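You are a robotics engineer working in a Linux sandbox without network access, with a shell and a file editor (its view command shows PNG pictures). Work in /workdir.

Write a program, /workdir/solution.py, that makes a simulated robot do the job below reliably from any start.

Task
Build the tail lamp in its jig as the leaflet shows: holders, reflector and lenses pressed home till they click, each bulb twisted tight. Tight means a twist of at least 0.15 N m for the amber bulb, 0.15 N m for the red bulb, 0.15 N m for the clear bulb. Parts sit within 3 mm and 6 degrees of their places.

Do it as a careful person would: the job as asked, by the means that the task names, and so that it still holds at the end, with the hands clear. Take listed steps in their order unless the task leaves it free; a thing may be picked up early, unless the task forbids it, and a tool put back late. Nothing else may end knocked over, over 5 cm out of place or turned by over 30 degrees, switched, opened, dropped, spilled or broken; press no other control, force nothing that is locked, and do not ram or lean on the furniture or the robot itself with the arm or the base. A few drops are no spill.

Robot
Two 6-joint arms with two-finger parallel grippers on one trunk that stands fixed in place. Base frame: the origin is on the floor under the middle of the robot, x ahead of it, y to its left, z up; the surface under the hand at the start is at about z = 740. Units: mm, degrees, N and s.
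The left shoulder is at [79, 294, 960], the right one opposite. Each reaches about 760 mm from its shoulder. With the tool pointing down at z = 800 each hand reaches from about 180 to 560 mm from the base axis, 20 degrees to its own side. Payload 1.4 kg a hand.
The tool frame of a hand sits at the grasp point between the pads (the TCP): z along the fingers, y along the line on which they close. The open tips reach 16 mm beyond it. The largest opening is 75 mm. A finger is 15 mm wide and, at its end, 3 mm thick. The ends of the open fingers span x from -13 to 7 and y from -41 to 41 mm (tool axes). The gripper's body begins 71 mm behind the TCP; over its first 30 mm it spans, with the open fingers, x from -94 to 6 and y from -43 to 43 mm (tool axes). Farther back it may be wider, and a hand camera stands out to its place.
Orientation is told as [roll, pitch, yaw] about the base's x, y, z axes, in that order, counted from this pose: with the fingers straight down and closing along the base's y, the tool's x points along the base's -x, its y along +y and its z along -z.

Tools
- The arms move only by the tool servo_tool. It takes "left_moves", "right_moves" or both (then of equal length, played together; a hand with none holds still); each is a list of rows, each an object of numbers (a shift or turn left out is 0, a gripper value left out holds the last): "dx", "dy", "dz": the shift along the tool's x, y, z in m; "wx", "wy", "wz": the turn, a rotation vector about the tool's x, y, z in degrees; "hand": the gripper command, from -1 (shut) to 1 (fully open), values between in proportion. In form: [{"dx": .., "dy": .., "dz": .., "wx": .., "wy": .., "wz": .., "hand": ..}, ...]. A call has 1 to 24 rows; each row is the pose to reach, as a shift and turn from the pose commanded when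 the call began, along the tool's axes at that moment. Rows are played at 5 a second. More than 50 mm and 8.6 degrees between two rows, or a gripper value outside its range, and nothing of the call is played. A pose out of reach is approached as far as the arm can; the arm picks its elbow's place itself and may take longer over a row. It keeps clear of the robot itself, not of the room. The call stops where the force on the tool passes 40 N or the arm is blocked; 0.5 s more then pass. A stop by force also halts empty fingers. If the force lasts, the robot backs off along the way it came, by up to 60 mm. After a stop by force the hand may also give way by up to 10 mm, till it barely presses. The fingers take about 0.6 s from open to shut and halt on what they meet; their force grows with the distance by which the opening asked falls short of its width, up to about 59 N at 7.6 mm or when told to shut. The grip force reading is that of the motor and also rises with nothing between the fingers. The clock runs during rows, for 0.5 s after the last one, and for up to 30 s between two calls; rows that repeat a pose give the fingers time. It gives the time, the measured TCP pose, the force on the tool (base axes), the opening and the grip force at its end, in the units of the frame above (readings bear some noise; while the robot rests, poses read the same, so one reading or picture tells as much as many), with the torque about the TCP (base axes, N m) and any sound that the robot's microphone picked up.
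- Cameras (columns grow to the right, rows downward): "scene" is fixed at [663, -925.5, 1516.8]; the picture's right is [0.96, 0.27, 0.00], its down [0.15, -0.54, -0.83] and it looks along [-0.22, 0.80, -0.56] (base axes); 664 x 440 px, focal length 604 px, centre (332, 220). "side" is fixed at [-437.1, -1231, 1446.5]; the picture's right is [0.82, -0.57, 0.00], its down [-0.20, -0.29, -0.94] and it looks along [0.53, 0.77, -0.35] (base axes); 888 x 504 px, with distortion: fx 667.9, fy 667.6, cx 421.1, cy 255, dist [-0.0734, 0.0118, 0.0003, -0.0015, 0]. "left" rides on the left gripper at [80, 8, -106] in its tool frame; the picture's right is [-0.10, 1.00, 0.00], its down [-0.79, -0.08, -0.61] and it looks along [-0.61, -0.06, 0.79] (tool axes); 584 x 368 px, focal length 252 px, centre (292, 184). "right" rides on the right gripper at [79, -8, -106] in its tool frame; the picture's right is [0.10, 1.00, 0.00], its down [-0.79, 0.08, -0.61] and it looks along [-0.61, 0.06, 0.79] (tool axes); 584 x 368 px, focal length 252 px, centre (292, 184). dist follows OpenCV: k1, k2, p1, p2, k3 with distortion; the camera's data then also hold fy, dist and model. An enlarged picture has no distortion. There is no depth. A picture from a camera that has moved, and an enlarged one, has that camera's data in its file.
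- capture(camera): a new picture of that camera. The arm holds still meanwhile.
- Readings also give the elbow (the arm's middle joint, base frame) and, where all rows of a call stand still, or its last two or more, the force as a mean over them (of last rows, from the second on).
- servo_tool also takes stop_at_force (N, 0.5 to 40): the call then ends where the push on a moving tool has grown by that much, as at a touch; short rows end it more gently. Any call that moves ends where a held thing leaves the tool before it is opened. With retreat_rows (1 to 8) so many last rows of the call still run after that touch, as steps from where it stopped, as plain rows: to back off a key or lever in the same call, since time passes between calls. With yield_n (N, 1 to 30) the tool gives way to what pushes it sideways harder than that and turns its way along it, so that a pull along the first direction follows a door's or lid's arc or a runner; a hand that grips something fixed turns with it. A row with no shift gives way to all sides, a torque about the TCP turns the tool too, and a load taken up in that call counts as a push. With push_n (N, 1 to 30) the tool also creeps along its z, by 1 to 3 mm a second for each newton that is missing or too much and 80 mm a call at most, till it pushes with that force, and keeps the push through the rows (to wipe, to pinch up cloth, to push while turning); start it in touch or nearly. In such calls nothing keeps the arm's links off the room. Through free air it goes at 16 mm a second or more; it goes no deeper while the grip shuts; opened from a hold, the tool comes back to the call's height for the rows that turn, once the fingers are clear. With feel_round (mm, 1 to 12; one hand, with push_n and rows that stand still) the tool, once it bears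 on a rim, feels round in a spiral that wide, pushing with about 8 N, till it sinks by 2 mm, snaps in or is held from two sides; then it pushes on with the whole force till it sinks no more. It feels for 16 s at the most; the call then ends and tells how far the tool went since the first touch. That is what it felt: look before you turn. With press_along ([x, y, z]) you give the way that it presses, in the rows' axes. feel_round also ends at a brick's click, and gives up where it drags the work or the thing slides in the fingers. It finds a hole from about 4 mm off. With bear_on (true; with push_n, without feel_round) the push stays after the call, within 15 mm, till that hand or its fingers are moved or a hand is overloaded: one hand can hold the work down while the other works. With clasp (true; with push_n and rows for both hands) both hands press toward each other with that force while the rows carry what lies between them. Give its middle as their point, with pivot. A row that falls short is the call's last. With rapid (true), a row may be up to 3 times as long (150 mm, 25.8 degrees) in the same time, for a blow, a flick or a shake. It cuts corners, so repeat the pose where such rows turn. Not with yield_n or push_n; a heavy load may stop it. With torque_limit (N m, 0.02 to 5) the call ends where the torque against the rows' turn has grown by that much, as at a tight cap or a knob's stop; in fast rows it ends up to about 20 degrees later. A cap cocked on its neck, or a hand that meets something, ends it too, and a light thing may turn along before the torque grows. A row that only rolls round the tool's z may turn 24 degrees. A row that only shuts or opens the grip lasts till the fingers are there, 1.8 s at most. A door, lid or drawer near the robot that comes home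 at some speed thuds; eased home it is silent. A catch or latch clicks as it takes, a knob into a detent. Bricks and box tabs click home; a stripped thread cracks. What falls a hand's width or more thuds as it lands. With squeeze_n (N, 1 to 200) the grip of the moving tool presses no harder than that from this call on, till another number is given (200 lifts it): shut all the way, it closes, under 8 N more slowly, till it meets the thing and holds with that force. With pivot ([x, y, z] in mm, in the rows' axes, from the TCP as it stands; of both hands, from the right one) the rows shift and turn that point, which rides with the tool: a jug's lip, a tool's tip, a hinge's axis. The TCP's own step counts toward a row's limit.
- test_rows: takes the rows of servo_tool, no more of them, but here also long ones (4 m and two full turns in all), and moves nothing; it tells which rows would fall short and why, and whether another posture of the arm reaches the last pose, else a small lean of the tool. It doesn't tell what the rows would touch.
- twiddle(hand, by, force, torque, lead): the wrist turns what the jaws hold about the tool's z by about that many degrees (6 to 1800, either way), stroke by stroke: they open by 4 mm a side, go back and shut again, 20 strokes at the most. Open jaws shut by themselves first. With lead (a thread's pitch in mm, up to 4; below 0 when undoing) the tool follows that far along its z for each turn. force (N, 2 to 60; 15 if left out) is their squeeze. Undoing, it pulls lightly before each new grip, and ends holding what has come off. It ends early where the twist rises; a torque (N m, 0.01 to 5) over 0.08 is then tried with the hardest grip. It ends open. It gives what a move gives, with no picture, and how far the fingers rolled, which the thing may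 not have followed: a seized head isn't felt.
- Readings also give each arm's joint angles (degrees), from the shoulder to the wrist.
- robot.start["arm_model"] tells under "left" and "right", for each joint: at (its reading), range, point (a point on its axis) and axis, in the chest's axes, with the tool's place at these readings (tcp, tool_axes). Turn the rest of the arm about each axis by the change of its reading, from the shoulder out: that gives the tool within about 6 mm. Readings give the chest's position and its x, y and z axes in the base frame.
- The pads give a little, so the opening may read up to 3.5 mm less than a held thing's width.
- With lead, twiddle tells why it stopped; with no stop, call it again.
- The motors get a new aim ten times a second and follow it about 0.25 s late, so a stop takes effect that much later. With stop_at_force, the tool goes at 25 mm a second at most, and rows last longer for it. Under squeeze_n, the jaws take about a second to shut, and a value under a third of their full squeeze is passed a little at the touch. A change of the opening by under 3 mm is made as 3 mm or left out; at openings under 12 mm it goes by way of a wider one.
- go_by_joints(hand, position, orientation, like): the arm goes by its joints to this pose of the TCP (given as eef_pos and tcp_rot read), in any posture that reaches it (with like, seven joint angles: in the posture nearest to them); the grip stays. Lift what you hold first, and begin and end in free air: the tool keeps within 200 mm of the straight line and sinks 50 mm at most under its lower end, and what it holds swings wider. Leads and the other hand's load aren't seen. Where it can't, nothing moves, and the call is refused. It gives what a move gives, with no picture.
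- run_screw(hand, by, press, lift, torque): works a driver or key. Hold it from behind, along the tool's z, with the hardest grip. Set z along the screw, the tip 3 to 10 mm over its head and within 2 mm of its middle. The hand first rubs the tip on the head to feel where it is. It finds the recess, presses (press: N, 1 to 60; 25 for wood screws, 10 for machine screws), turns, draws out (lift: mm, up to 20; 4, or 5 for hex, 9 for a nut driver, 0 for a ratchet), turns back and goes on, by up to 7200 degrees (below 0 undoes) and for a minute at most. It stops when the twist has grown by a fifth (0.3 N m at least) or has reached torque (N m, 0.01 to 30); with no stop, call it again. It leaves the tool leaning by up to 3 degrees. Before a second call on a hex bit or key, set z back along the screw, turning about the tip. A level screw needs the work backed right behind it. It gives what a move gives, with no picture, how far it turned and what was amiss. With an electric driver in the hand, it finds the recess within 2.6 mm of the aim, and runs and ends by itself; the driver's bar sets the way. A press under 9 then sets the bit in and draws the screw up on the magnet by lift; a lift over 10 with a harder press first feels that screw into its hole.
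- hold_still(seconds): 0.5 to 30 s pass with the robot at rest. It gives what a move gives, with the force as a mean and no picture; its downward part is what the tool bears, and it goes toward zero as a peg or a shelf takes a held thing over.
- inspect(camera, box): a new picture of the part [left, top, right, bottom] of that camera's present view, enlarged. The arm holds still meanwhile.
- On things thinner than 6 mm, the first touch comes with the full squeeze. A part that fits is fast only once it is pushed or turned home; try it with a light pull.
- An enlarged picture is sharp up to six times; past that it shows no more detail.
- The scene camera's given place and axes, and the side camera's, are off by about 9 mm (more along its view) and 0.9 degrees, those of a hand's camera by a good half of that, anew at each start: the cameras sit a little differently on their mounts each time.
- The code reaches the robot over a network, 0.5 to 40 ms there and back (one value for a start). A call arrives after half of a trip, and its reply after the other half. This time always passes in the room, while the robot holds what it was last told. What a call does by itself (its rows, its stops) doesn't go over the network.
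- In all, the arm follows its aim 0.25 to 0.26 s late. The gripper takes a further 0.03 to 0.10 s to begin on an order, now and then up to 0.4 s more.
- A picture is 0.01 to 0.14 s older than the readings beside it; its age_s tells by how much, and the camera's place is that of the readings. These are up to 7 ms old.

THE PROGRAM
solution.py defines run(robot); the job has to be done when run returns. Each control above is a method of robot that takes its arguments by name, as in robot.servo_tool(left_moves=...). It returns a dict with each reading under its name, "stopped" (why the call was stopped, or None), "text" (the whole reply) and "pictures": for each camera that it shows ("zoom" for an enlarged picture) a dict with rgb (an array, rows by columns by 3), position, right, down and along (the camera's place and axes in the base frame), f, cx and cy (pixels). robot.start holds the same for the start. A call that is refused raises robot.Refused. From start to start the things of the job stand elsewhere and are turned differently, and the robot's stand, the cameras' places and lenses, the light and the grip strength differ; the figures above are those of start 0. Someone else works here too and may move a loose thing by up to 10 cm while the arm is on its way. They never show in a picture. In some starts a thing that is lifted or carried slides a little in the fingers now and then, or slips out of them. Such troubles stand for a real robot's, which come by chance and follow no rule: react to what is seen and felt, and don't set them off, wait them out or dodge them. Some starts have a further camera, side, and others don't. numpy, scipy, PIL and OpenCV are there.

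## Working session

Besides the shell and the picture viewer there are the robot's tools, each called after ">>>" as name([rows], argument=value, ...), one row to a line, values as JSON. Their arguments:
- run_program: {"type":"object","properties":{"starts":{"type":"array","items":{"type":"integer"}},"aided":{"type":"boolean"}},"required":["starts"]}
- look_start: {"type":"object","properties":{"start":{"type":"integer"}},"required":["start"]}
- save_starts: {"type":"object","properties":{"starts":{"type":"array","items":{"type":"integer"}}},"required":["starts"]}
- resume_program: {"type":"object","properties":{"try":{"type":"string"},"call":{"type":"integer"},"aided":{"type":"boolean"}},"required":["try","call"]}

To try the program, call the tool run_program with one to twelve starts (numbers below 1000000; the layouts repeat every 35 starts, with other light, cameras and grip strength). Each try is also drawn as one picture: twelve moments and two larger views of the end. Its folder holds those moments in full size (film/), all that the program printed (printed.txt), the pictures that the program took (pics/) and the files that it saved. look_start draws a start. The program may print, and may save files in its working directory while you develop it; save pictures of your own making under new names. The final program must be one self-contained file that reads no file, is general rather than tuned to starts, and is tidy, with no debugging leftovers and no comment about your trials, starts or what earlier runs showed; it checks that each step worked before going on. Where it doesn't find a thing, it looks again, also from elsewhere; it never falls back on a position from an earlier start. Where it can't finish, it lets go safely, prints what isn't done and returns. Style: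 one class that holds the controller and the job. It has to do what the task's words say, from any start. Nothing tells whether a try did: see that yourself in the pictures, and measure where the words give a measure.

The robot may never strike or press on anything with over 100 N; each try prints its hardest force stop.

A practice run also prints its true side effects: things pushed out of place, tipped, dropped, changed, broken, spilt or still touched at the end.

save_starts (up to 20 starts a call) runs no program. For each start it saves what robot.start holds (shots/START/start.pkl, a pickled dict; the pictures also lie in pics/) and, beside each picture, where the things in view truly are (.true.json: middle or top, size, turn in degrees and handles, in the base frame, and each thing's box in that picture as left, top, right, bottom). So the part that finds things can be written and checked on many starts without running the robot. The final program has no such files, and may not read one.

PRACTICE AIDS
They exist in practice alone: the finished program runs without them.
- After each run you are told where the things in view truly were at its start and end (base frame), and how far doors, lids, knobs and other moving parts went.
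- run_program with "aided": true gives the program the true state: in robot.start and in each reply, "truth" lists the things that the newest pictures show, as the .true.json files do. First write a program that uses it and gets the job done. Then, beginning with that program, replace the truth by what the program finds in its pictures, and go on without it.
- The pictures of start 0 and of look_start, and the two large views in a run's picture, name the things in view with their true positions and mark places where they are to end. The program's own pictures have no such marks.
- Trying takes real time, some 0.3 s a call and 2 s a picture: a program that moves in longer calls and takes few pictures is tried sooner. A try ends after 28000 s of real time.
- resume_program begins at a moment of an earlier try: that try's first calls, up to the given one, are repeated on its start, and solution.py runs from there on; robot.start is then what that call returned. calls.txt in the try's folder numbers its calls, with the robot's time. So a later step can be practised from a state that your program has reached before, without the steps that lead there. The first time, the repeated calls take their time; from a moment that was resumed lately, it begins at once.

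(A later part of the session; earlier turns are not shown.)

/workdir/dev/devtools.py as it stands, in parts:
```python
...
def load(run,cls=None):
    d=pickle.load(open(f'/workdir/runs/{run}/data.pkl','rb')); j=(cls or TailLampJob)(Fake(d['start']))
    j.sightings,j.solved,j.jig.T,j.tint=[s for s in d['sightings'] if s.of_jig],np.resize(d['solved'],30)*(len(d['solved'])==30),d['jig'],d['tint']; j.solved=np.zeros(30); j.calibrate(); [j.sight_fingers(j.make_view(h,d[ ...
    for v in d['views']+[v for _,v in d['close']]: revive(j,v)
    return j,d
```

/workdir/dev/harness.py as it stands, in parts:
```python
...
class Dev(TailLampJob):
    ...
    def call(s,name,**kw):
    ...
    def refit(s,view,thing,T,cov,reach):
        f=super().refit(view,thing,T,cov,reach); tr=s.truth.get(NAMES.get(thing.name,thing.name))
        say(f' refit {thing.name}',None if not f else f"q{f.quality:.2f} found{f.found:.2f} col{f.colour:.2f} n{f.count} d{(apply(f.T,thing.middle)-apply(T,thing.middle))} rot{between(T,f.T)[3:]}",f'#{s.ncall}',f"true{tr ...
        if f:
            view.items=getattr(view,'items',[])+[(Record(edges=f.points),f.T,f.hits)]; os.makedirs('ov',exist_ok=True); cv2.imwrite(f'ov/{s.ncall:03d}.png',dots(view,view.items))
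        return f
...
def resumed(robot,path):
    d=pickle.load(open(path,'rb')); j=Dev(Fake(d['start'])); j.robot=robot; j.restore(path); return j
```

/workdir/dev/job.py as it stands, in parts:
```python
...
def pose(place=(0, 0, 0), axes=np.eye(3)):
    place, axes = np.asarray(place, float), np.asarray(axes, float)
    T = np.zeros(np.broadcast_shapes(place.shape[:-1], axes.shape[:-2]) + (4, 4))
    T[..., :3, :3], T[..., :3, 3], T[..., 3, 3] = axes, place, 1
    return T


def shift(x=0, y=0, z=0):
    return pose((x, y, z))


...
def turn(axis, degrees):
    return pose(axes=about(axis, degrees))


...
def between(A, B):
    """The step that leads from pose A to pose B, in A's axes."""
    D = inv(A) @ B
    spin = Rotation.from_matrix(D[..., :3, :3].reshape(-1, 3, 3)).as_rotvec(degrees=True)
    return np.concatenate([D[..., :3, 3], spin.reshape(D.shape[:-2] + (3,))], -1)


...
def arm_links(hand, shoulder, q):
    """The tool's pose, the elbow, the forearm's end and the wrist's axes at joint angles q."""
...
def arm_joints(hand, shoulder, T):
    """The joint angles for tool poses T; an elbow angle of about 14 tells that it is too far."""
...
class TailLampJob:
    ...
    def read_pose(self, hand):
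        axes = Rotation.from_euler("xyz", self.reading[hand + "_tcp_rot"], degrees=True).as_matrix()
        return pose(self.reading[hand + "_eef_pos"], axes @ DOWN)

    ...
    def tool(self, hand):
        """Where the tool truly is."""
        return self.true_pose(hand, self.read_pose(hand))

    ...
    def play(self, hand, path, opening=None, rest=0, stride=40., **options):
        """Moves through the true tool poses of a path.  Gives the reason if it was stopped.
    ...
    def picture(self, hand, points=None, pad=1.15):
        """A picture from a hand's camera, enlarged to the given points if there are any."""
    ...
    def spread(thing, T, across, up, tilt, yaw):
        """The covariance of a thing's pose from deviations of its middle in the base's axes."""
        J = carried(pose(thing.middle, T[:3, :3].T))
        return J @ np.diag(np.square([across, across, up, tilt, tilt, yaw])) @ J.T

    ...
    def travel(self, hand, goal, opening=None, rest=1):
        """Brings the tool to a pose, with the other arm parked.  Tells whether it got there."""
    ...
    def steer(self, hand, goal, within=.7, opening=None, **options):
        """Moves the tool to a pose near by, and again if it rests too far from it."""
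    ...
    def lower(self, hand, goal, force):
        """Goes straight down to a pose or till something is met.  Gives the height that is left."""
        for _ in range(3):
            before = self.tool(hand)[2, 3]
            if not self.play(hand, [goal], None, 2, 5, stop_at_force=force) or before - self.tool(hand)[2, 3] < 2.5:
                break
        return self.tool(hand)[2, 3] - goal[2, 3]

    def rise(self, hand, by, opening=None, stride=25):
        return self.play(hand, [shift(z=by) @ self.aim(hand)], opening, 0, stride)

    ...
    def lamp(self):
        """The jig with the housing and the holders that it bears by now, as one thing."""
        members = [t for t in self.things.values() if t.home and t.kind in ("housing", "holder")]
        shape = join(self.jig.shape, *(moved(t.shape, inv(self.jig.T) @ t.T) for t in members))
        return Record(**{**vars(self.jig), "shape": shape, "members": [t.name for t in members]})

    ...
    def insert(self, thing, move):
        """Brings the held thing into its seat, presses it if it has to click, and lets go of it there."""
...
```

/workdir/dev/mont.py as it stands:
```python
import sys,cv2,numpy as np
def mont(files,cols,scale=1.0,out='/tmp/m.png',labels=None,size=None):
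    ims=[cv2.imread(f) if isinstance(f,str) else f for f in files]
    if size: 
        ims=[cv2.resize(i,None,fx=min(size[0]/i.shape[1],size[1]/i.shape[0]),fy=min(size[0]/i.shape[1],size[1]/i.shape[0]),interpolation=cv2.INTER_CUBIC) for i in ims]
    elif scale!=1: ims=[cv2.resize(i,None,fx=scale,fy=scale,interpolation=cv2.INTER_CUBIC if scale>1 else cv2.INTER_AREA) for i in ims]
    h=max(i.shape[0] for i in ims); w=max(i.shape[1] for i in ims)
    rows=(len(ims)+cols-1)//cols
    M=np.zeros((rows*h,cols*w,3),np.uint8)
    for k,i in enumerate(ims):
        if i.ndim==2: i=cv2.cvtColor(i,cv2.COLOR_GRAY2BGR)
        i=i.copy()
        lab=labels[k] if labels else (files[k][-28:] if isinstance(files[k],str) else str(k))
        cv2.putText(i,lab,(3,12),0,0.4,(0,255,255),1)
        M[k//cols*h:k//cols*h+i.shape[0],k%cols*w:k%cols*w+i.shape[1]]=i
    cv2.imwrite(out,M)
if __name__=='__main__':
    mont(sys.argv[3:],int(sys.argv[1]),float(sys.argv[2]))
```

```bash
cd /workdir && sed -n '1,75p' runs/023_start0/log.txt | cut -c1-190
```

```text
= clear_jig  -> True #118 t200
 plan blue holder right lean42 cost6.9 final=True to[442.8 125.6 787.7]
  #120 t204 l9  at[233.9 328.1 994.9] F[ 0.8 -0.6  0.8] M0.02 w74.8 g0 
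  #122 t207 r16  at[354.    7.  857.1] F[-2.1 -2.   0.1] M0.0 w74.8 g0 
 accept blue holder True q0.82 at[356.6   8.5 756.4] tilt93 err[-2.4 -0.5  0.4] ttilt90 #123
= locate blue holder -> True #123 t207
 plan blue holder right lean42 cost7.2 final=True to[442.8 125.6 787.7]
  #125 t211 r14  at[335.2   2.  817.5] F[-1.1 -1.8  0. ] M0.04 w74.8 g0 
 refit blue holder q0.66 found0.98 col0.67 n318 d[-0.3  1.2 -0.4] rot[-0.4 -2.  -0.4] #126 true[359.0, 9.0, 756.0] tilt90 mine[356.2   9.7 756. ]
  #127 t213 r4  at[339.1  10.1 793.2] F[-0.9 -1.5  1. ] M-0.02 w36.8 g0 
  #128 t214 r3  at[337.8   9.  792.8] F[ 0.6  1.2 -1.8] M0.02 w36.8 g0 
  #129 t216 r9 stop10 at[336.3   7.1 760.2] F[-0.6  0.   1.3] M0.05 w36.8 g0 
  #130 t218 r1 sque30.0 at[336.5   6.8 759.4] F[-0.1  0.2  1.3] M-0.03 w24.5 g28 
  #131 t219 r3  at[339.9  11.8 822.8] F[ 0.   0.2 -0.2] M0.01 w24.5 g28 
= pick blue holder -> True #131 t219
  #133 t225 r24  at[402.3  75.4 851.5] F[-0.2 -0.3  0. ] M-0.02 w24.5 g28 
  #134 t226 r5  at[444.1 127.4 830. ] F[-1.3 -2.8 -0.3] M-0.01 w24.5 g28 
 refit blue holder q0.65 found0.82 col0.79 n228 d[ 1.1 -0.6  0.2] rot[0.3 0.6 0.1] #135 true[450.0, 128.0, 810.0] tilt2 mine[449.4 126.  810.9]
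 refit jig q0.54 found0.94 col0.58 n604 d[ 0.1 -1.9  0.7] rot[-0.6  0.1 -0.5] #135 
  #136 t228 r4 stop15 at[441.8 123.1 807.3] F[-0.2  0.   1.2] M0.0 w24.5 g28 
 refit blue holder q0.58 found0.75 col0.77 n226 d[ 0.1 -0.1  1. ] rot[-0.3 -0.7 -0.2] #137 true[448.0, 124.0, 787.0] tilt1 mine[447.1 121.7 788.9]
 refit jig q0.59 found0.88 col0.67 n525 d[ 0.2 -1.8  0.5] rot[-0.4  0.2 -0.6] #137 
  #138 t230 r3 stop12 at[442.9 123.2 800.5] F[0.2 0.9 0.7] M0.0 w24.5 g28 
  #139 t231 r5 stop8 at[443.8 123.6 795.7] F[-3.6 -1.2  4.3] M-0.02 w24.5 g28 
  #140 t232 r1 sque50.0 at[443.9 123.4 795.3] F[-3.4 -0.4  5.8] M0.02 w24.4 g46 
  #141 t233 r3  at[443.4 123.2 792.6] F[-5.4 -2.1  7.7] M-0.02 w24.4 g46 
  #142 t234 r4  at[445.7 123.3 789.2] F[-8.  -3.4 10.8] M-0.1 w24.1 g45 
  #143 t236 r4  at[446.3 122.4 787.3] F[-11.2   0.1  15.4] M-0.09 w24.1 g45 
  #144 t237 r4  at[446.8 122.1 785.2] F[-16.2  -1.6  20.8] M-0.12 w24.1 g45 
  #145 t239 r7  at[446.4 124.3 794.5] F[ 1.   0.7 -0.2] M-0.01 w23.9 g45 
  #146 t240 r1 sque200 at[443.6 124.3 790.3] F[ 0.8  3.5 -1.2] M-0.02 w30.9 g0 
  #147 t241 r2  at[445.  125.9 836.1] F[-0.7  0.2 -1.1] M-0.01 w30.9 g0 
= insert blue holder -> True #147 t241
  #149 t247 r24  at[430.9 109.  834.2] F[-2.1 -2.9  0.8] M0.04 w75.0 g0 
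  #150 t247 r1  at[430.5 108.3 833.9] F[-2.5 -1.6  1. ] M0.02 w75.0 g0 
 refit jig q0.53 found0.64 col0.82 n969 d[-0.6 -0.4  0.5] rot[-0.8 -0.  -0.3] #151 
 refit blue holder q0.33 found0.43 col0.77 n312 d[ -9.2 -12.6  13.1] rot[-3.  -0.8 -0.1] #151 true[451.0, 124.0, 773.0] tilt9 mine[437.6 111.5 782.4]
  #153 t249 r4  at[434.6 104.  839.7] F[-2.2 -1.6 -1. ] M-0.01 w75.0 g0 
 refit jig q0.56 found0.67 col0.83 n1051 d[ 0.1 -0.7  0.1] rot[-1.1  0.2 -0.1] #154 
 refit blue holder q0.35 found0.47 col0.75 n310 d[ -6.8 -14.2  14. ] rot[-3.4 -5.2 -0.2] #154 true[451.0, 124.0, 773.0] tilt9 mine[440.6 109.6 783. ]
  #156 t255 r24  at[462.5  77.2 825.3] F[-0.1 -0.3  1. ] M0.01 w75.0 g0 
 refit jig q0.56 found0.82 col0.68 n1148 d[ 0.6 -0.7 -1.1] rot[-1.6 -0.2 -0.2] #157 
 refit blue holder q0.33 found0.57 col0.57 n279 d[ 0.4  1.3 -7.3] rot[ 5.4  1.1 -0.3] #157 true[451.0, 124.0, 773.0] tilt9 mine[448.5 125.2 760.4]
= inspect_seat blue holder -> [-1.6  2.  -7.2  5.4  1.1  0. ] #157 t255
= overhead blue holder -> ('left', 0, np.float64(3.0)) #157 t255
  #159 t259 r16  at[ 234.5 -326.3  993.5] F[0.1 0.4 0.6] M-0.05 w75.0 g0 
  #161 t262 l12  at[446.9 123.7 826.6] F[-2.7  1.6 -0.3] M-0.02 w17.6 g0 
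 refit jig q0.46 found0.74 col0.63 n1476 d[ 0.5 -0.5 -0.3] rot[-1.2 -0.3 -0.1] #162 
  #163 t264 l5  at[449.  125.9 801.6] F[-2.8  0.8  5.6] M0.03 w17.5 g0 
  #164 t265 l3  at[446.4 123.9 799.6] F[ 2.7 -0.4 11. ] M0.05 w17.8 g1 
  #165 t266 l3  at[447.  124.1 799.5] F[-3.1  0.3  7.1] M0.02 w17.8 g1 
  #166 t267 l3  at[447.3 124.4 800.1] F[ 1.6 -0.5  8.7] M0.03 w17.8 g1 
  #167 t268 l6 stop8 at[446.7 124.6 800.6] F[ 2.6 -1.1  6.4] M0.03 w17.8 g2 stopped in row 3 (left hand): FORCE
  #168 t270 l3  at[445.5 123.5 798.7] F[ 2.  -0.2 13.4] M0.03 w17.9 g2 
  #169 t271 l3  at[444.5 123.6 797.1] F[ 2.6  1.7 21. ] M0.12 w17.9 g2 
  #170 t272 l3  at[443.8 123.3 795.7] F[ 0.8  2.4 24.6] M0.07 w17.9 g1 
  #171 t273 l3  at[441.3 123.8 791.9] F[ 3.4  3.7 29.1] M0.08 w17.9 g2 
  #172 t274 l5  at[446.3 125.4 801.2] F[-1.   1.1 -0.4] M-0.01 w17.6 g0 
  #173 t275 l2  at[450.  124.1 843.1] F[ 0.7  0.  -0.7] M0.0 w17.6 g0 
= push_home blue holder -> False #173 t275
 plan blue holder left lean-12 cost23.9 final=True to[445.3 127.3 789.8]
  #175 t279 l8  at[449.8 130.5 827.3] F[ 1.5 -0.1 -0.7] M0.02 w75.0 g0 
 accept blue holder True q0.77 at[447.3 121.8 775.3] tilt7 err[-1.7 -1.2  2.3] ttilt9 #176
= locate blue holder -> True #176 t279
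 plan blue holder left lean-6 cost0.0 final=True to[445.7 126.6 789.4]
  #178 t283 l14  at[446.1 122.7 856.4] F[0.  0.2 0.4] M0.0 w75.0 g0 
 refit blue holder q0.67 found0.94 col0.71 n306 d[ 0.7  0.2 -1.1] rot[-1.6  0.1 -0.7] #179 true[449.0, 123.0, 773.0] tilt9 mine[447.9 122.  774.2]
  #180 t284 l5  at[449.9 120.7 827.1] F[-1.4  1.5 -1.1] M0.01 w37.0 g0 
  #181 t286 l3  at[448.3 121.5 826.4] F[-0.5 -0.6  0.2] M-0.02 w37.0 g0 
  #182 t288 l9 stop10 at[449.  121.3 795.5] F[-0.8  0.4  0.6] M0.0 w37.0 g0 
  #183 t289 l1 sque30.0 at[448.1 121.7 794.6] F[-2.   0.7  2.4] M0.01 w24.4 g28 
  #184 t291 l3  at[451.1 120.4 853.2] F[ 0.6 -0.7 -2.1] M-0.01 w24.4 g28 
= pick blue holder -> True #184 t291
  #186 t293 l10  at[445.3 127.3 829.7] F[ 0.4 -0.2 -1.6] M-0.01 w24.4 g28 
 refit blue holder q0.68 found0.95 col0.72 n242 d[-0.3 -0.3 -1.3] rot[-0.3 -0.4  0. ] #187 true[447.0, 125.0, 808.0] tilt1 mine[445.9 125.4 807.6]
```

```bash
cd /workdir && sed -n '76,175p' runs/023_start0/log.txt | cut -c1-170
```

```text
 refit jig q0.12 found0.30 col0.40 n824 d[ 0.6 -0.8 -0.6] rot[-0.3 -0.3  0.3] #187 
  #188 t295 l4 stop15 at[445.4 126.6 808.5] F[-1.6  1.4 -1. ] M-0.03 w24.4 g28 
 refit blue holder q0.68 found0.93 col0.73 n244 d[ 0.  -0.1 -0. ] rot[-0.  -0.5  0. ] #189 true[448.0, 126.0, 786.0] tilt1 mine[446.3 124.9 786.2]
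 refit jig q0.15 found0.36 col0.42 n671 d[ 0.4 -1.5 -0.8] rot[-0.3 -0.4  0. ] #189 
  #190 t296 l3 stop12 at[447.2 126.3 805.6] F[-1.4  0.9 -1.9] M-0.02 w24.4 g28 
  #191 t298 l3 stop12 at[446.8 126.5 805.5] F[ 1.  -0.2 -2.2] M-0.03 w24.4 g28 
  #192 t299 l5 stop8 at[447.1 127.6 803.2] F[-2.   0.  -1.5] M0.03 w24.4 g28 stopped in row 2 (left hand): FORCE
  #193 t300 l1 sque50.0 at[446.5 126.7 803.5] F[-1.5  1.1 -0.5] M-0.03 w24.1 g46 
  #194 t301 l4  at[446.  128.1 799.2] F[ 0.5 -1.1 19.1] M0.05 w24.1 g46 
  #195 t302 l2  at[446.3 128.8 798.8] F[ 0.  -0.3 21. ] M-0.04 w24.1 g46 
  #196 t303 l3  at[445.4 128.1 794.5] F[-0.1 -2.3 23. ] M-0.06 w24.1 g46 heard: snap
  #197 t304 l3  at[447.  127.7 799.8] F[-1.3  0.7 -1.7] M0.01 w24.1 g46 
  #198 t305 l1 sque200 at[447.5 127.8 800.8] F[-1.5  1.2 -0.5] M-0.01 w31.1 g0 
  #199 t306 l2  at[449.7 126.1 841.5] F[ 0.1  0.  -0.5] M-0.03 w31.1 g0 
= insert blue holder -> True #199 t306
  #201 t309 l8  at[451.4 127.  841.1] F[-3.1  0.9  0.6] M-0.02 w74.8 g0 
 refit jig q0.09 found0.28 col0.33 n1300 d[-0.2  0.6 -0.8] rot[-0.1 -0.1  0.1] #202 
 refit blue holder q0.27 found0.41 col0.66 n305 d[-0.7  1.5  1.6] rot[-0.5  2.2 -0.7] #202 true[451.0, 127.0, 776.0] tilt7 mine[446.3 126.1 770.4]
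  #204 t311 l8  at[453.6 122.2 841. ] F[ 2.7 -1.3 -0.3] M0.0 w74.8 g0 
 refit jig q0.10 found0.23 col0.41 n934 d[-0.  -0.7  0.2] rot[-0.1 -0.2 -0.2] #205 
 refit blue holder q0.25 found0.39 col0.65 n305 d[-0.4  0.7  5.1] rot[ 4.8  1.4 -0.2] #205 true[451.0, 127.0, 776.0] tilt7 mine[446.5 125.3 773.9]
  #207 t316 l17  at[446.8 131.  840.7] F[ 2.  -1.7  0.4] M-0.05 w74.8 g0 
 refit jig q0.08 found0.24 col0.33 n1171 d[ 1.8 -0.1  0.2] rot[-0.  -0.   0.1] #208 
 refit blue holder q0.25 found0.41 col0.62 n298 d[-3.4 -2.4 16. ] rot[10.5  7.  -0.5] #208 true[451.0, 127.0, 776.0] tilt7 mine[443.5 122.1 784.9]
= inspect_seat blue holder -> None #208 t316
= install blue holder -> True #208 t316
 plan yellow holder left lean-6 cost0.1 final=True to[446.3  64.6 789.5]
  #210 t320 l16  at[326.7 -77.4 827.8] F[ 0.1 -0.8  0.4] M0.04 w74.8 g0 
 accept yellow holder True q0.81 at[325.  -76.7 758.1] tilt1 err[-4.  -3.7  3.1] ttilt0 #211
= locate yellow holder -> True #211 t320
 plan yellow holder left lean0 cost0.0 final=True to[447.4  64.1 788.9]
  #213 t322 l6  at[325.1 -74.4 836.8] F[-1.6  1.4 -0.6] M0.04 w74.8 g0 
 refit yellow holder q0.93 found0.98 col0.95 n321 d[-2.2  0.1  0.8] rot[ 0.5  0.3 -0.3] #214 true[329.0, -73.0, 755.0] tilt0 mine[322.8 -76.6 758.9]
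  #215 t324 l4  at[323.4 -72.5 808.9] F[ 0.4 -0.7  0.1] M0.02 w36.7 g0 
  #216 t325 l3  at[323.7 -74.8 813.3] F[ 1.1 -0.6  0.9] M0.01 w36.7 g0 
  #217 t327 l9 stop10 at[322.8 -74.9 779.3] F[0.5 1.8 0.8] M0.0 w36.7 g0 
  #218 t328 l1 sque30.0 at[321.2 -73.8 775.2] F[ 2.2 -1.7  2.2] M-0.01 w24.6 g28 
  #219 t330 l3  at[322.2 -75.8 838.9] F[ 0.1  0.8 -0.9] M-0.02 w24.6 g29 
= pick yellow holder -> True #219 t330
  #221 t332 l9  at[446.7  66.1 828.7] F[-1.9  2.2  0.6] M0.01 w24.6 g28 
 refit yellow holder q0.76 found0.78 col0.98 n214 d[-0.3 -1.8  0.8] rot[ 0.1  0.7 -0. ] #222 true[449.0, 63.0, 812.0] tilt1 mine[446.4  62.  812.9]
 refit jig q0.14 found0.37 col0.39 n495 d[ 0.3 -1.   2.2] rot[-0.3 -0.6 -0.5] #222 
  #223 t334 l4 stop15 at[448.8  64.7 802.7] F[-2.   0.9 -0.2] M0.02 w24.6 g29 
  #224 t335 l3 stop15 at[447.5  67.1 803.4] F[-0.5 -0.4 -1.1] M-0.02 w24.6 g28 
 refit yellow holder q0.76 found0.77 col0.99 n218 d[-0.1 -0.2 -0.4] rot[ 0.1 -0.4 -0. ] #225 true[450.0, 65.0, 786.0] tilt2 mine[447.   63.3 787.5]
 refit jig q0.11 found0.33 col0.34 n354 d[-1.6 -1.8  0.1] rot[-0.   0.1 -0.3] #225 
  #226 t337 l3 stop12 at[448.3  66.9 800.4] F[0.3 0.4 0.3] M0.01 w24.6 g29 
  #227 t338 l5 stop8 at[445.7  67.9 784.4] F[-1.2  0.1  2.9] M0.0 w24.6 g29 
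  #228 t339 l1 sque50.0 at[447.3  66.8 783.8] F[-1.2 -0.3  1.6] M0.01 w24.5 g46 
  #229 t340 l4  at[447.   67.  778.1] F[-0.7 -1.4  8.5] M-0.01 w24.5 g46 
  #230 t342 l4  at[446.8  67.8 776. ] F[-0.8 -0.1 21.4] M-0.02 w24.5 g46 
  #231 t343 l3  at[445.8  68.7 774.5] F[-2.3 -1.9 26.6] M-0.02 w24.6 g46 
  #232 t344 l3  at[444.3  70.4 769.9] F[-2.7 -1.9 29.3] M-0.01 w24.6 g46 
  #233 t346 l5  at[448.   66.9 784.7] F[ 1.7 -1.3 -0.8] M-0.01 w24.6 g46 
  #234 t347 l1 sque200 at[447.   67.2 785.7] F[ 2.3 -1.8 -0.1] M-0.01 w30.7 g0 
  #235 t348 l2  at[449.9  65.3 828.5] F[ 1.4  0.  -1.2] M0.02 w30.7 g0 
= insert yellow holder -> True #235 t348
  #237 t350 l11  at[455.2  63.3 841.6] F[ 1.2 -0.6  0.9] M-0.01 w75.0 g0 
 refit jig q0.11 found0.32 col0.34 n1096 d[-0.9  0.1  1.8] rot[-0.5  0.1 -0.2] #238 
 refit yellow holder q0.86 found0.90 col0.95 n304 d[-0.8  0.7 -4.9] rot[ 1.  -0.8  0.5] #238 true[449.0, 63.0, 763.0] tilt0 mine[446.7  63.3 764. ]
= inspect_seat yellow holder -> [-0.5 -0.5 -4.9  1.  -0.8 -0. ] #238 t350
= overhead yellow holder -> ('left', 0, np.float64(9.0)) #238 t350
  #240 t353 l7  at[444.7  65.2 829.6] F[ 0.3 -1.6 -0.9] M0.04 w18.3 g0 
 refit jig q0.08 found0.25 col0.33 n838 d[-0.5  1.4  1. ] rot[-0.2 -0.4 -0.2] #241 
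  #242 t354 l5  at[445.4  63.6 801.2] F[0.4 0.1 0.1] M0.03 w18.3 g0 
  #243 t356 l5 stop8 at[445.3  65.  794.9] F[-1.7  2.4 -0.6] M-0.01 w18.3 g0 stopped in row 4 (left hand): FORCE
  #244 t357 l4 stop8 at[444.3  65.  794.2] F[0.  0.1 5.3] M-0.03 w18.3 g1 stopped in row 3 (left hand): FORCE
  #245 t358 l3  at[443.4  65.2 792. ] F[ 0.5  0.6 15.4] M0.0 w18.3 g0 
  #246 t359 l3  at[442.8  65.8 791.1] F[ 0.5  0.  20.4] M-0.03 w18.3 g0 
  #247 t360 l3  at[442.   66.6 789. ] F[-0.8  0.5 25.8] M0.01 w18.3 g0 
  #248 t362 l3  at[439.9  67.5 784. ] F[-1.4  1.3 30.2] M0.0 w18.3 g0 
  #249 t363 l5  at[444.5  64.6 795.3] F[0. 1. 0.] M0.0 w18.3 g0 
  #250 t364 l2  at[447.1  63.1 837.6] F[-0.5  0.9 -0.5] M0.01 w18.3 g0 
= push_home yellow holder -> False #250 t364
 plan yellow holder left lean-42 cost8.2 final=True to[444.2  68.1 788.9]
  #252 t366 l4  at[449.3  66.9 831.4] F[-2.8 -0.2  0.1] M0.0 w75.0 g0 
 accept yellow holder True q0.83 at[447.8  63.  763.8] tilt1 err[-1.2  0.   0.8] ttilt0 #253
= locate yellow holder -> True #253 t366
 plan yellow holder right lean-30 cost6.3 final=True to[448.9  57.5 789.9]
  #255 t370 l12  at[233.6 331.6 994.2] F[ 0.4 -0.6 -0.8] M0.03 w75.0 g0 
  #257 t375 r19  at[447.4  62.4 845.6] F[-1.9 -2.4  0.6] M0.03 w75.0 g0 
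 refit yellow holder q0.97 found0.97 col0.99 n184 d[ 0.3 -0.7 -0.9] rot[-0.5 -1.4 -0.2] #258 true[449.0, 63.0, 763.0] tilt0 mine[448.1  62.3 762.9]
  #259 t376 r5  at[445.5  57.  814.7] F[ 0.4  0.6 -0.2] M-0.03 w37.0 g0 
  #260 t378 r3  at[444.1  58.5 815.5] F[ 1.   1.  -1.2] M0.01 w37.0 g0 
  #261 t380 r9 stop10 at[445.3  58.6 784.9] F[-1.  -0.4  0.8] M-0.02 w37.0 g0 
  #262 t381 r1 sque30.0 at[445.5  57.5 783.6] F[-0.9  0.2  2.2] M-0.01 w23.9 g29 
  #263 t383 r3  at[449.   60.4 846.8] F[ 0.   0.4 -0.8] M-0.03 w23.9 g29 
= pick yellow holder -> True #263 t383
  #265 t386 r13  at[448.4  56.3 832.3] F[-1.1 -1.   0.3] M-0.02 w23.9 g29 
 refit yellow holder q0.80 found0.88 col0.91 n303 d[ 0.2 -0.6 -1.3] rot[ 0.4  1.1 -0. ] #266 true[448.0, 63.0, 812.0] tilt2 mine[446.9  60.9 810.6]
 refit jig q0.10 found0.34 col0.29 n1012 d[-0.1 -2.5 -0.5] rot[-0.2  0.1  0.2] #266 
  #267 t388 r4 stop15 at[448.4  58.1 808.2] F[-3.3 -1.3  0.1] M-0.02 w23.9 g29 
 refit yellow holder q0.82 found0.86 col0.95 n301 d[-0.  -0.1  0.1] rot[-0.3 -0.1 -0.1] #268 true[448.0, 65.0, 788.0] tilt1 mine[446.9  62.6 786.8]
 refit jig q0.09 found0.33 col0.26 n824 d[ 0.1 -2.2 -0.6] rot[-0.4  0.4  0.1] #268 
  #269 t389 r3 stop12 at[449.   59.3 804.9] F[-2.2  0.3 -0.3] M-0.02 w23.9 g29 
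  #270 t391 r5 stop8 at[449.8  58.6 793. ] F[-0.2  0.1  0.6] M0.02 w23.9 g29 
  #271 t392 r1 sque50.0 at[452.2  60.3 792.2] F[-2.9 -1.9  0.6] M0.01 w23.7 g46 
  #272 t393 r4  at[449.2  59.3 782.9] F[-0.7 -1.2  3.2] M0.02 w23.7 g46 
  #273 t394 r4  at[448.3  59.1 780.3] F[-0.9 -3.  16.4] M0.0 w23.7 g46 
  #274 t396 r4  at[448.   60.1 777.8] F[-0.9 -6.3 26.3] M0.06 w23.7 g46 
```

```bash
cd /workdir && cat > solution.py <<'EOF'
import sys
sys.path.insert(0,'/workdir/dev')
from harness import *
def run(robot):
    j=resumed(robot,'/workdir/runs/020_start0/st/118.pkl'); out=[]; rng=np.random.default_rng(0)
    for h,spot,yaw,lean in (('left',(345,200,740),-30,0),('left',(345,200,740),-60,-40),('left',(345,200,740),-10,35),('left',(345,200,740),-100,0),('right',(440,-70,740),60,-20),('right',(440,-70,740),100,20)):
        T=shift(*spot)@turn(2,yaw)@turn(1,lean)@pose(axes=DOWN)@shift(0,0,-16)
        if not j.travel(h,shift(z=60)@T,0,2): continue
        j.steer(h,shift(z=12)@T,2); j.lower(h,shift(z=-6)@T,6); S=j.aim(h); grp=[]
        for d in ((0,0,2,0),(0,0,-6,0),(0,0,-12,0),(0,0,-18,0),(4,0,-18,0),(0,4,-18,0),(-4,0,-18,3),(0,-4,-18,-3),(0,0,-10,0),(0,0,3,0)):
            if j.play(h,[shift(*d[:3])@S@turn(0,d[3])],None,1,4): break
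            j.call('hold_still',seconds=1)
            r=j.reading; v=j.picture(h); f=j.refit(v,j.lamp(),j.jig.T,j.spread(j.jig,j.jig.T,6,6,3,3),6)
            grp.append((j.commanded[h],j.read_pose(h),np.r_[r[h+'_wrist_force'],r[h+'_moment']],j.sense[h].copy(),None if not f else (f.found,f.count,j.jig.T@inv(f.T)@v.T@inv(j.mount[h])),j.tool(h)))
        out.append((h,grp)); j.rise(h,60)
    pickle.dump((out,j.shoulder),open('k.pkl','wb'))
EOF
```

```text
(no output)
```

>>> resume_program(try="020_start0", call=118)

```text
start 0: the program ran to its end; ended at 346 s after 144 calls; force stops 2, the hardest at 44 N; side effects: none; picture: runs/024_start0/film.png
truly, at the start (base frame, mm): tail lamp housing middle [278.0, 122.0, 752.0], turned 90.0 degrees; green bulb holder middle [217.0, 132.0, 755.0], turned 96.0 degrees; blue bulb holder middle [359.0, 9.0, 756.0], turned 94.0 degrees; yellow bulb holder middle [436.0, 128.0, 763.0], turned -170.0 degrees; amber bulb middle [259.0, -201.0, 751.0], turned 123.0 degrees; red bulb middle [419.0, 75.0, 759.0], turned 36.0 degrees; clear bulb middle [482.0, -176.0, 761.0], turned -83.0 degrees; red reflector middle [598.0, -161.0, 747.0], turned -116.0 degrees; amber lens middle [361.0, 349.0, 768.0], turned -20.0 degrees; red lens middle [552.0, 135.0, 768.0], turned 80.0 degrees; clear lens middle [543.0, 332.0, 768.0], turned -153.0 degrees; bulb board middle [406.0, -224.0, 751.0], turned -89.0 degrees; tail lamp leaflet middle [730.0, 116.0, 873.0], turned -97.0 degrees; orange lead middle [277.0, -455.0, 743.0]; white lead middle [366.0, -455.0, 743.0]; green lead middle [454.0, -455.0, 743.0]
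truly, at the end (base frame, mm): tail lamp housing middle [449.0, 100.0, 760.0], turned -90.0 degrees; green bulb holder middle [448.0, 186.0, 769.0], turned 40.0 degrees; blue bulb holder middle [359.0, 9.0, 756.0], turned 94.0 degrees; yellow bulb holder middle [329.0, -73.0, 755.0], turned -112.0 degrees; amber bulb middle [259.0, -201.0, 751.0], turned 123.0 degrees; clear bulb middle [482.0, -176.0, 761.0], turned -83.0 degrees; red reflector middle [598.0, -161.0, 747.0], turned -116.0 degrees; amber lens middle [361.0, 349.0, 768.0], turned -20.0 degrees; red lens middle [552.0, 135.0, 768.0], turned 80.0 degrees; clear lens middle [543.0, 332.0, 768.0], turned -153.0 degrees; bulb board middle [406.0, -224.0, 751.0], turned -89.0 degrees; tail lamp leaflet middle [730.0, 116.0, 873.0], turned -97.0 degrees; green lead middle [454.0, -455.0, 743.0]; white lead middle [366.0, -455.0, 743.0]; purple lead middle [541.0, -454.0, 743.0]; orange lead middle [277.0, -455.0, 743.0]
```

```bash
cd /workdir && cat > dev/kfit.py <<'EOF'
import sys; sys.path.insert(0,'/workdir/dev')
from devtools import *
np.set_printoptions(precision=2,suppress=True,linewidth=170)
out,sh=pickle.load(open('/workdir/runs/024_start0/k.pkl','rb'))
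def jac(h,q):
    T=arm_links(h,sh[h],q+np.vstack([np.zeros(6),.01*np.eye(6)]))[0]
    d=between(T[0],T[1:])/.01; R=T[0][:3,:3]
    return np.c_[d[:,:3]@R.T,np.radians(d[:,3:]@R.T)]   # per degree: mm, rad
X=[];Y=[];FX=[];FY=[]
for h,g in out:
    D=[];Tq=[]
    for C,R,W,sense,cam,tool in g:
        q=arm_joints(h,sh[h],R); D.append(arm_joints(h,sh[h],C)-q); Tq.append(-jac(h,q)@(W*[1,1,1,1000,1000,1000]))
    D=np.array(D);Tq=np.array(Tq); X.append(Tq-Tq.mean(0)); Y.append(D-D.mean(0))
    if g and g[0][4]:
        for (C,R,W,sense,cam,tool),t in zip(g,Tq):
            if cam and cam[0]>.5 and g[0][4][0]>.5:
                e=between(tool,cam[2])-between(g[0][5],g[0][4][2]); R3=tool[:3,:3]
                e=np.r_[R3@e[:3],R3@e[3:]]; J=jac(h,arm_joints(h,sh[h],R)); J[:,3:]=np.degrees(J[:,3:])
                FX.append((J*(t-Tq[0])[:,None]).T); FY.append(e)
                if abs(W[2])>14: print(h,'F',W[:3],'flex',e,cam[1])
X=np.vstack(X);Y=np.vstack(Y)
c=(X*Y).sum(0)/(X*X).sum(0); print('deg per (N mm/deg)',c.round(4).tolist(),'res',(Y-c*X).std(0),'sig',Y.std(0)); print('K Nm/rad',1/c*(180/np.pi)**2/1000)
w=np.array([1,1,1,3,3,3.]); A=np.vstack([x*w[:,None] for x in FX]); b=np.concatenate([y*w for y in FY]); f=np.linalg.lstsq(A,b,rcond=None)[0]; print('flex/c',f/c,'res',(b-A@f).std(),b.std())
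EOF
python3 dev/kfit.py
```

```text
left F [ 1.3  0.5 21.3] flex [-0.3  -0.57  2.37  0.17 -1.01  0.17] 146
left F [ 0.1 -0.8 29.7] flex [-0.94 -2.29  8.11  0.14  3.32  0.6 ] 106
left F [ 1.  -0.8 37.4] flex [-2.89 -2.05  1.28 -5.08 -4.44  0.19] 107
left F [ 0.3 -2.4 34.8] flex [-4.1  -2.65  1.54 -5.2  -4.42  0.2 ] 104
left F [ 0.1 -2.  34.7] flex [-2.19 -1.09 -2.82  2.09 -4.5  -0.43] 118
left F [ 1.6 -1.5 21. ] flex [ 0.92 -1.02  5.01  0.87  2.53  0.53] 128
left F [-1.3 -3.4 22.5] flex [ 0.48 -0.74  2.29  0.12 -0.34 -0.05] 784
right F [-3.8 -2.1 17.5] flex [ 1.11  0.83  3.1   0.18 -0.23 -0.07] 607
right F [-4.4 -3.3 27.9] flex [ 1.76  2.66  3.66  0.34 -0.07  0.02] 603
right F [-4.4 -4.5 30.8] flex [ 3.51 12.31 -3.65  1.76  0.07 -0.24] 536
right F [-5.6 -3.9 30.5] flex [ 3.88 13.15 -3.16  1.94  0.22 -0.08] 509
right F [-2.4 -1.2 18.3] flex [ 1.87 -0.05  2.68  0.3  -0.17 -0.22] 633
right F [-1.3  2.8 20.6] flex [-3.76  0.8   7.29 -6.72 -3.07 -3.49] 83
right F [-4.5  1.6 17.7] flex [-2.64  1.76  7.24 -5.4  -2.18 -1.91] 85
right F [-2.8 -2.8 17.6] flex [-0.18 -0.57  5.38 -1.98 -1.57 -0.8 ] 88
right F [ 1.1  2.  17.3] flex [ 0.48 -0.53  4.01 -0.67 -0.95 -0.32] 101
right F [-3.7  2.  17.3] flex [-2.32  1.98  7.91 -5.73 -2.15 -1.71] 82
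deg per (N mm/deg) [0.0089, 0.0103, 0.0086, 0.1309, 0.1007, 0.2081] res [0.07 0.16 0.27 0.78 0.44 0.29] sig [0.1  0.7  0.37 1.47 0.55 0.39]
K Nm/rad [369.64 319.55 382.98  25.08  32.6   15.77]
flex/c [-0.49 -0.15 -0.5  -0.16 -1.52 -1.87] res 4.379608247314325 4.826505605664603
```

```bash
cd /workdir && cat >> dev/kfit.py <<'EOF'
for h,g in out:
    print(h,arm_joints(h,sh[h],g[0][1]))
    for C,R,W,sense,cam,tool in g[:5]+g[-2:]:
        q=arm_joints(h,sh[h],R); print('  dq',arm_joints(h,sh[h],C)-q,'tau',-jac(h,q)@(W*[1,1,1,1000,1000,1000])*180/np.pi/1000,'Fz',W[2])
EOF
python3 dev/kfit.py | tail -n 48
```

```text
left F [ 1.6 -1.5 21. ] flex [ 0.92 -1.02  5.01  0.87  2.53  0.53] 128
left F [-1.3 -3.4 22.5] flex [ 0.48 -0.74  2.29  0.12 -0.34 -0.05] 784
right F [-3.8 -2.1 17.5] flex [ 1.11  0.83  3.1   0.18 -0.23 -0.07] 607
right F [-4.4 -3.3 27.9] flex [ 1.76  2.66  3.66  0.34 -0.07  0.02] 603
right F [-4.4 -4.5 30.8] flex [ 3.51 12.31 -3.65  1.76  0.07 -0.24] 536
right F [-5.6 -3.9 30.5] flex [ 3.88 13.15 -3.16  1.94  0.22 -0.08] 509
right F [-2.4 -1.2 18.3] flex [ 1.87 -0.05  2.68  0.3  -0.17 -0.22] 633
right F [-1.3  2.8 20.6] flex [-3.76  0.8   7.29 -6.72 -3.07 -3.49] 83
right F [-4.5  1.6 17.7] flex [-2.64  1.76  7.24 -5.4  -2.18 -1.91] 85
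right F [-2.8 -2.8 17.6] flex [-0.18 -0.57  5.38 -1.98 -1.57 -0.8 ] 88
right F [ 1.1  2.  17.3] flex [ 0.48 -0.53  4.01 -0.67 -0.95 -0.32] 101
right F [-3.7  2.  17.3] flex [-2.32  1.98  7.91 -5.73 -2.15 -1.71] 82
deg per (N mm/deg) [0.0089, 0.0103, 0.0086, 0.1309, 0.1007, 0.2081] res [0.07 0.16 0.27 0.78 0.44 0.29] sig [0.1  0.7  0.37 1.47 0.55 0.39]
K Nm/rad [369.64 319.55 382.98  25.08  32.6   15.77]
flex/c [-0.49 -0.15 -0.5  -0.16 -1.52 -1.87] res 4.379608247314325 4.826505605664603
left [ 19.8   35.37 113.46  33.41  89.56  -4.2 ]
  dq [-0.01 -0.31 -0.07  0.13 -0.01 -0.01] tau [-0.41 -0.19 -0.02  0.08  0.28 -0.1 ] Fz -0.8
  dq [ 0.01  0.99  0.23 -1.44 -0.02  0.01] tau [ 0.28  6.32  3.25 -0.69 -0.18  0.03] Fz 21.3
  dq [-0.01  1.24  0.7  -3.27 -0.   -0.01] tau [-0.23  8.51  3.91 -1.34  0.09 -0.02] Fz 29.7
  dq [-0.02  1.64  0.89 -4.46 -0.05 -0.03] tau [-0.12 10.84  5.13 -1.56  0.01 -0.03] Fz 37.4
  dq [-0.09  1.43  0.76 -4.58  0.08 -0.46] tau [-0.64 10.1   4.67 -1.6   0.3  -0.1 ] Fz 34.8
  dq [-0.08  0.77  0.47 -2.02 -0.45 -0.44] tau [-0.23  6.39  3.55 -0.52  0.09 -0.07] Fz 21.0
  dq [ 0.08 -0.42  0.03  0.3  -0.31 -0.18] tau [-0.2   0.07  0.49  0.35  0.12 -0.06] Fz -0.7
left [  6.04  19.66 148.4  -12.01  58.27 -40.71]
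  dq [-0.38  0.17  0.   -0.36 -0.47  0.21] tau [-0.11 -0.39 -0.35 -0.14 -0.    0.01] Fz -1.3
  dq [-0.38  0.17  0.   -0.36 -0.47  0.21] tau [-0.11 -0.39 -0.35 -0.14 -0.    0.01] Fz -1.3
left [ 26.43  30.34 122.68  29.22  89.94 -67.56]
  dq [ 0.   -0.45  0.14 -0.05  0.02  0.  ] tau [ 0.45 -0.39 -0.33 -0.05 -0.19 -0.03] Fz -1.2
  dq [-0.11  0.86  0.52 -1.85 -0.31 -0.03] tau [-1.03  6.2   3.22 -0.49 -0.11 -0.12] Fz 22.5
  dq [-0.13  1.18  0.62 -3.31 -0.42 -0.08] tau [-1.35  8.12  3.72 -0.99 -0.25 -0.1 ] Fz 30.5
  dq [-0.11  0.86  0.52 -1.85 -0.31 -0.03] tau [-1.03  6.2   3.22 -0.49 -0.11 -0.12] Fz 22.5
  dq [-0.13  1.18  0.62 -3.31 -0.42 -0.08] tau [-1.35  8.12  3.72 -0.99 -0.25 -0.1 ] Fz 30.5
right [ 28.92  43.52  96.89  22.27  78.1  -25.61]
  dq [-0.04 -0.38 -0.08  0.43 -0.01 -0.03] tau [ 0.13 -0.78 -0.67 -0.24 -0.06 -0.  ] Fz -1.5
  dq [-0.03  0.89  0.23 -1.35 -0.05  0.02] tau [-0.12  6.35  2.32 -0.53  0.22 -0.07] Fz 17.5
  dq [ 0.04  1.58  0.27 -2.21 -0.01  0.01] tau [ 0.2  10.39  4.23 -0.52  0.26 -0.1 ] Fz 27.9
  dq [-0.02  1.68  0.52 -3.17  0.09 -0.04] tau [ 0.   11.89  4.2  -1.1   0.38 -0.14] Fz 33.1
  dq [ 0.05  1.62  0.43 -3.43  0.35 -0.75] tau [-0.02 11.19  3.82 -1.24  0.44 -0.29] Fz 31.3
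  dq [ 0.12  0.75  0.58 -2.32  0.94  0.19] tau [-0.13  6.97  3.1  -0.17  0.29 -0.08] Fz 18.3
  dq [ 0.08 -0.26 -0.5   1.07  0.3   0.19] tau [ 0.44 -0.03  0.5   0.43 -0.15  0.04] Fz -1.0
right [ 41.66  68.56  53.97  68.53 106.3  -52.89]
  dq [ 0.01 -0.11 -0.5   0.61 -0.1   0.1 ] tau [-0.2   0.62  1.02  0.78 -0.07  0.11] Fz -0.2
  dq [-0.07  0.72 -0.03 -0.9  -0.6  -0.02] tau [-0.38  3.23  0.85 -0.92 -0.11 -0.14] Fz 8.5
  dq [-0.11  1.06  0.19 -1.74 -1.29 -0.03] tau [-0.84  5.9   2.6  -0.52 -0.32 -0.03] Fz 13.2
  dq [-0.15  1.75 -0.28 -2.12 -2.03  0.03] tau [-1.45  9.5   4.48 -0.49 -0.59 -0.03] Fz 20.6
  dq [-0.42  2.08 -1.14 -1.47 -1.81 -0.47] tau [-1.83  7.64  3.03 -1.   -0.21 -0.09] Fz 17.7
  dq [-0.08  1.   -1.01 -0.36 -1.46  0.38] tau [-0.36  4.44  2.35  0.06 -0.37  0.05] Fz 9.1
  dq [-0.05  0.16 -1.04  1.38 -0.26  0.36] tau [-0.02 -0.08  0.01  0.07  0.02 -0.  ] Fz -0.3
```

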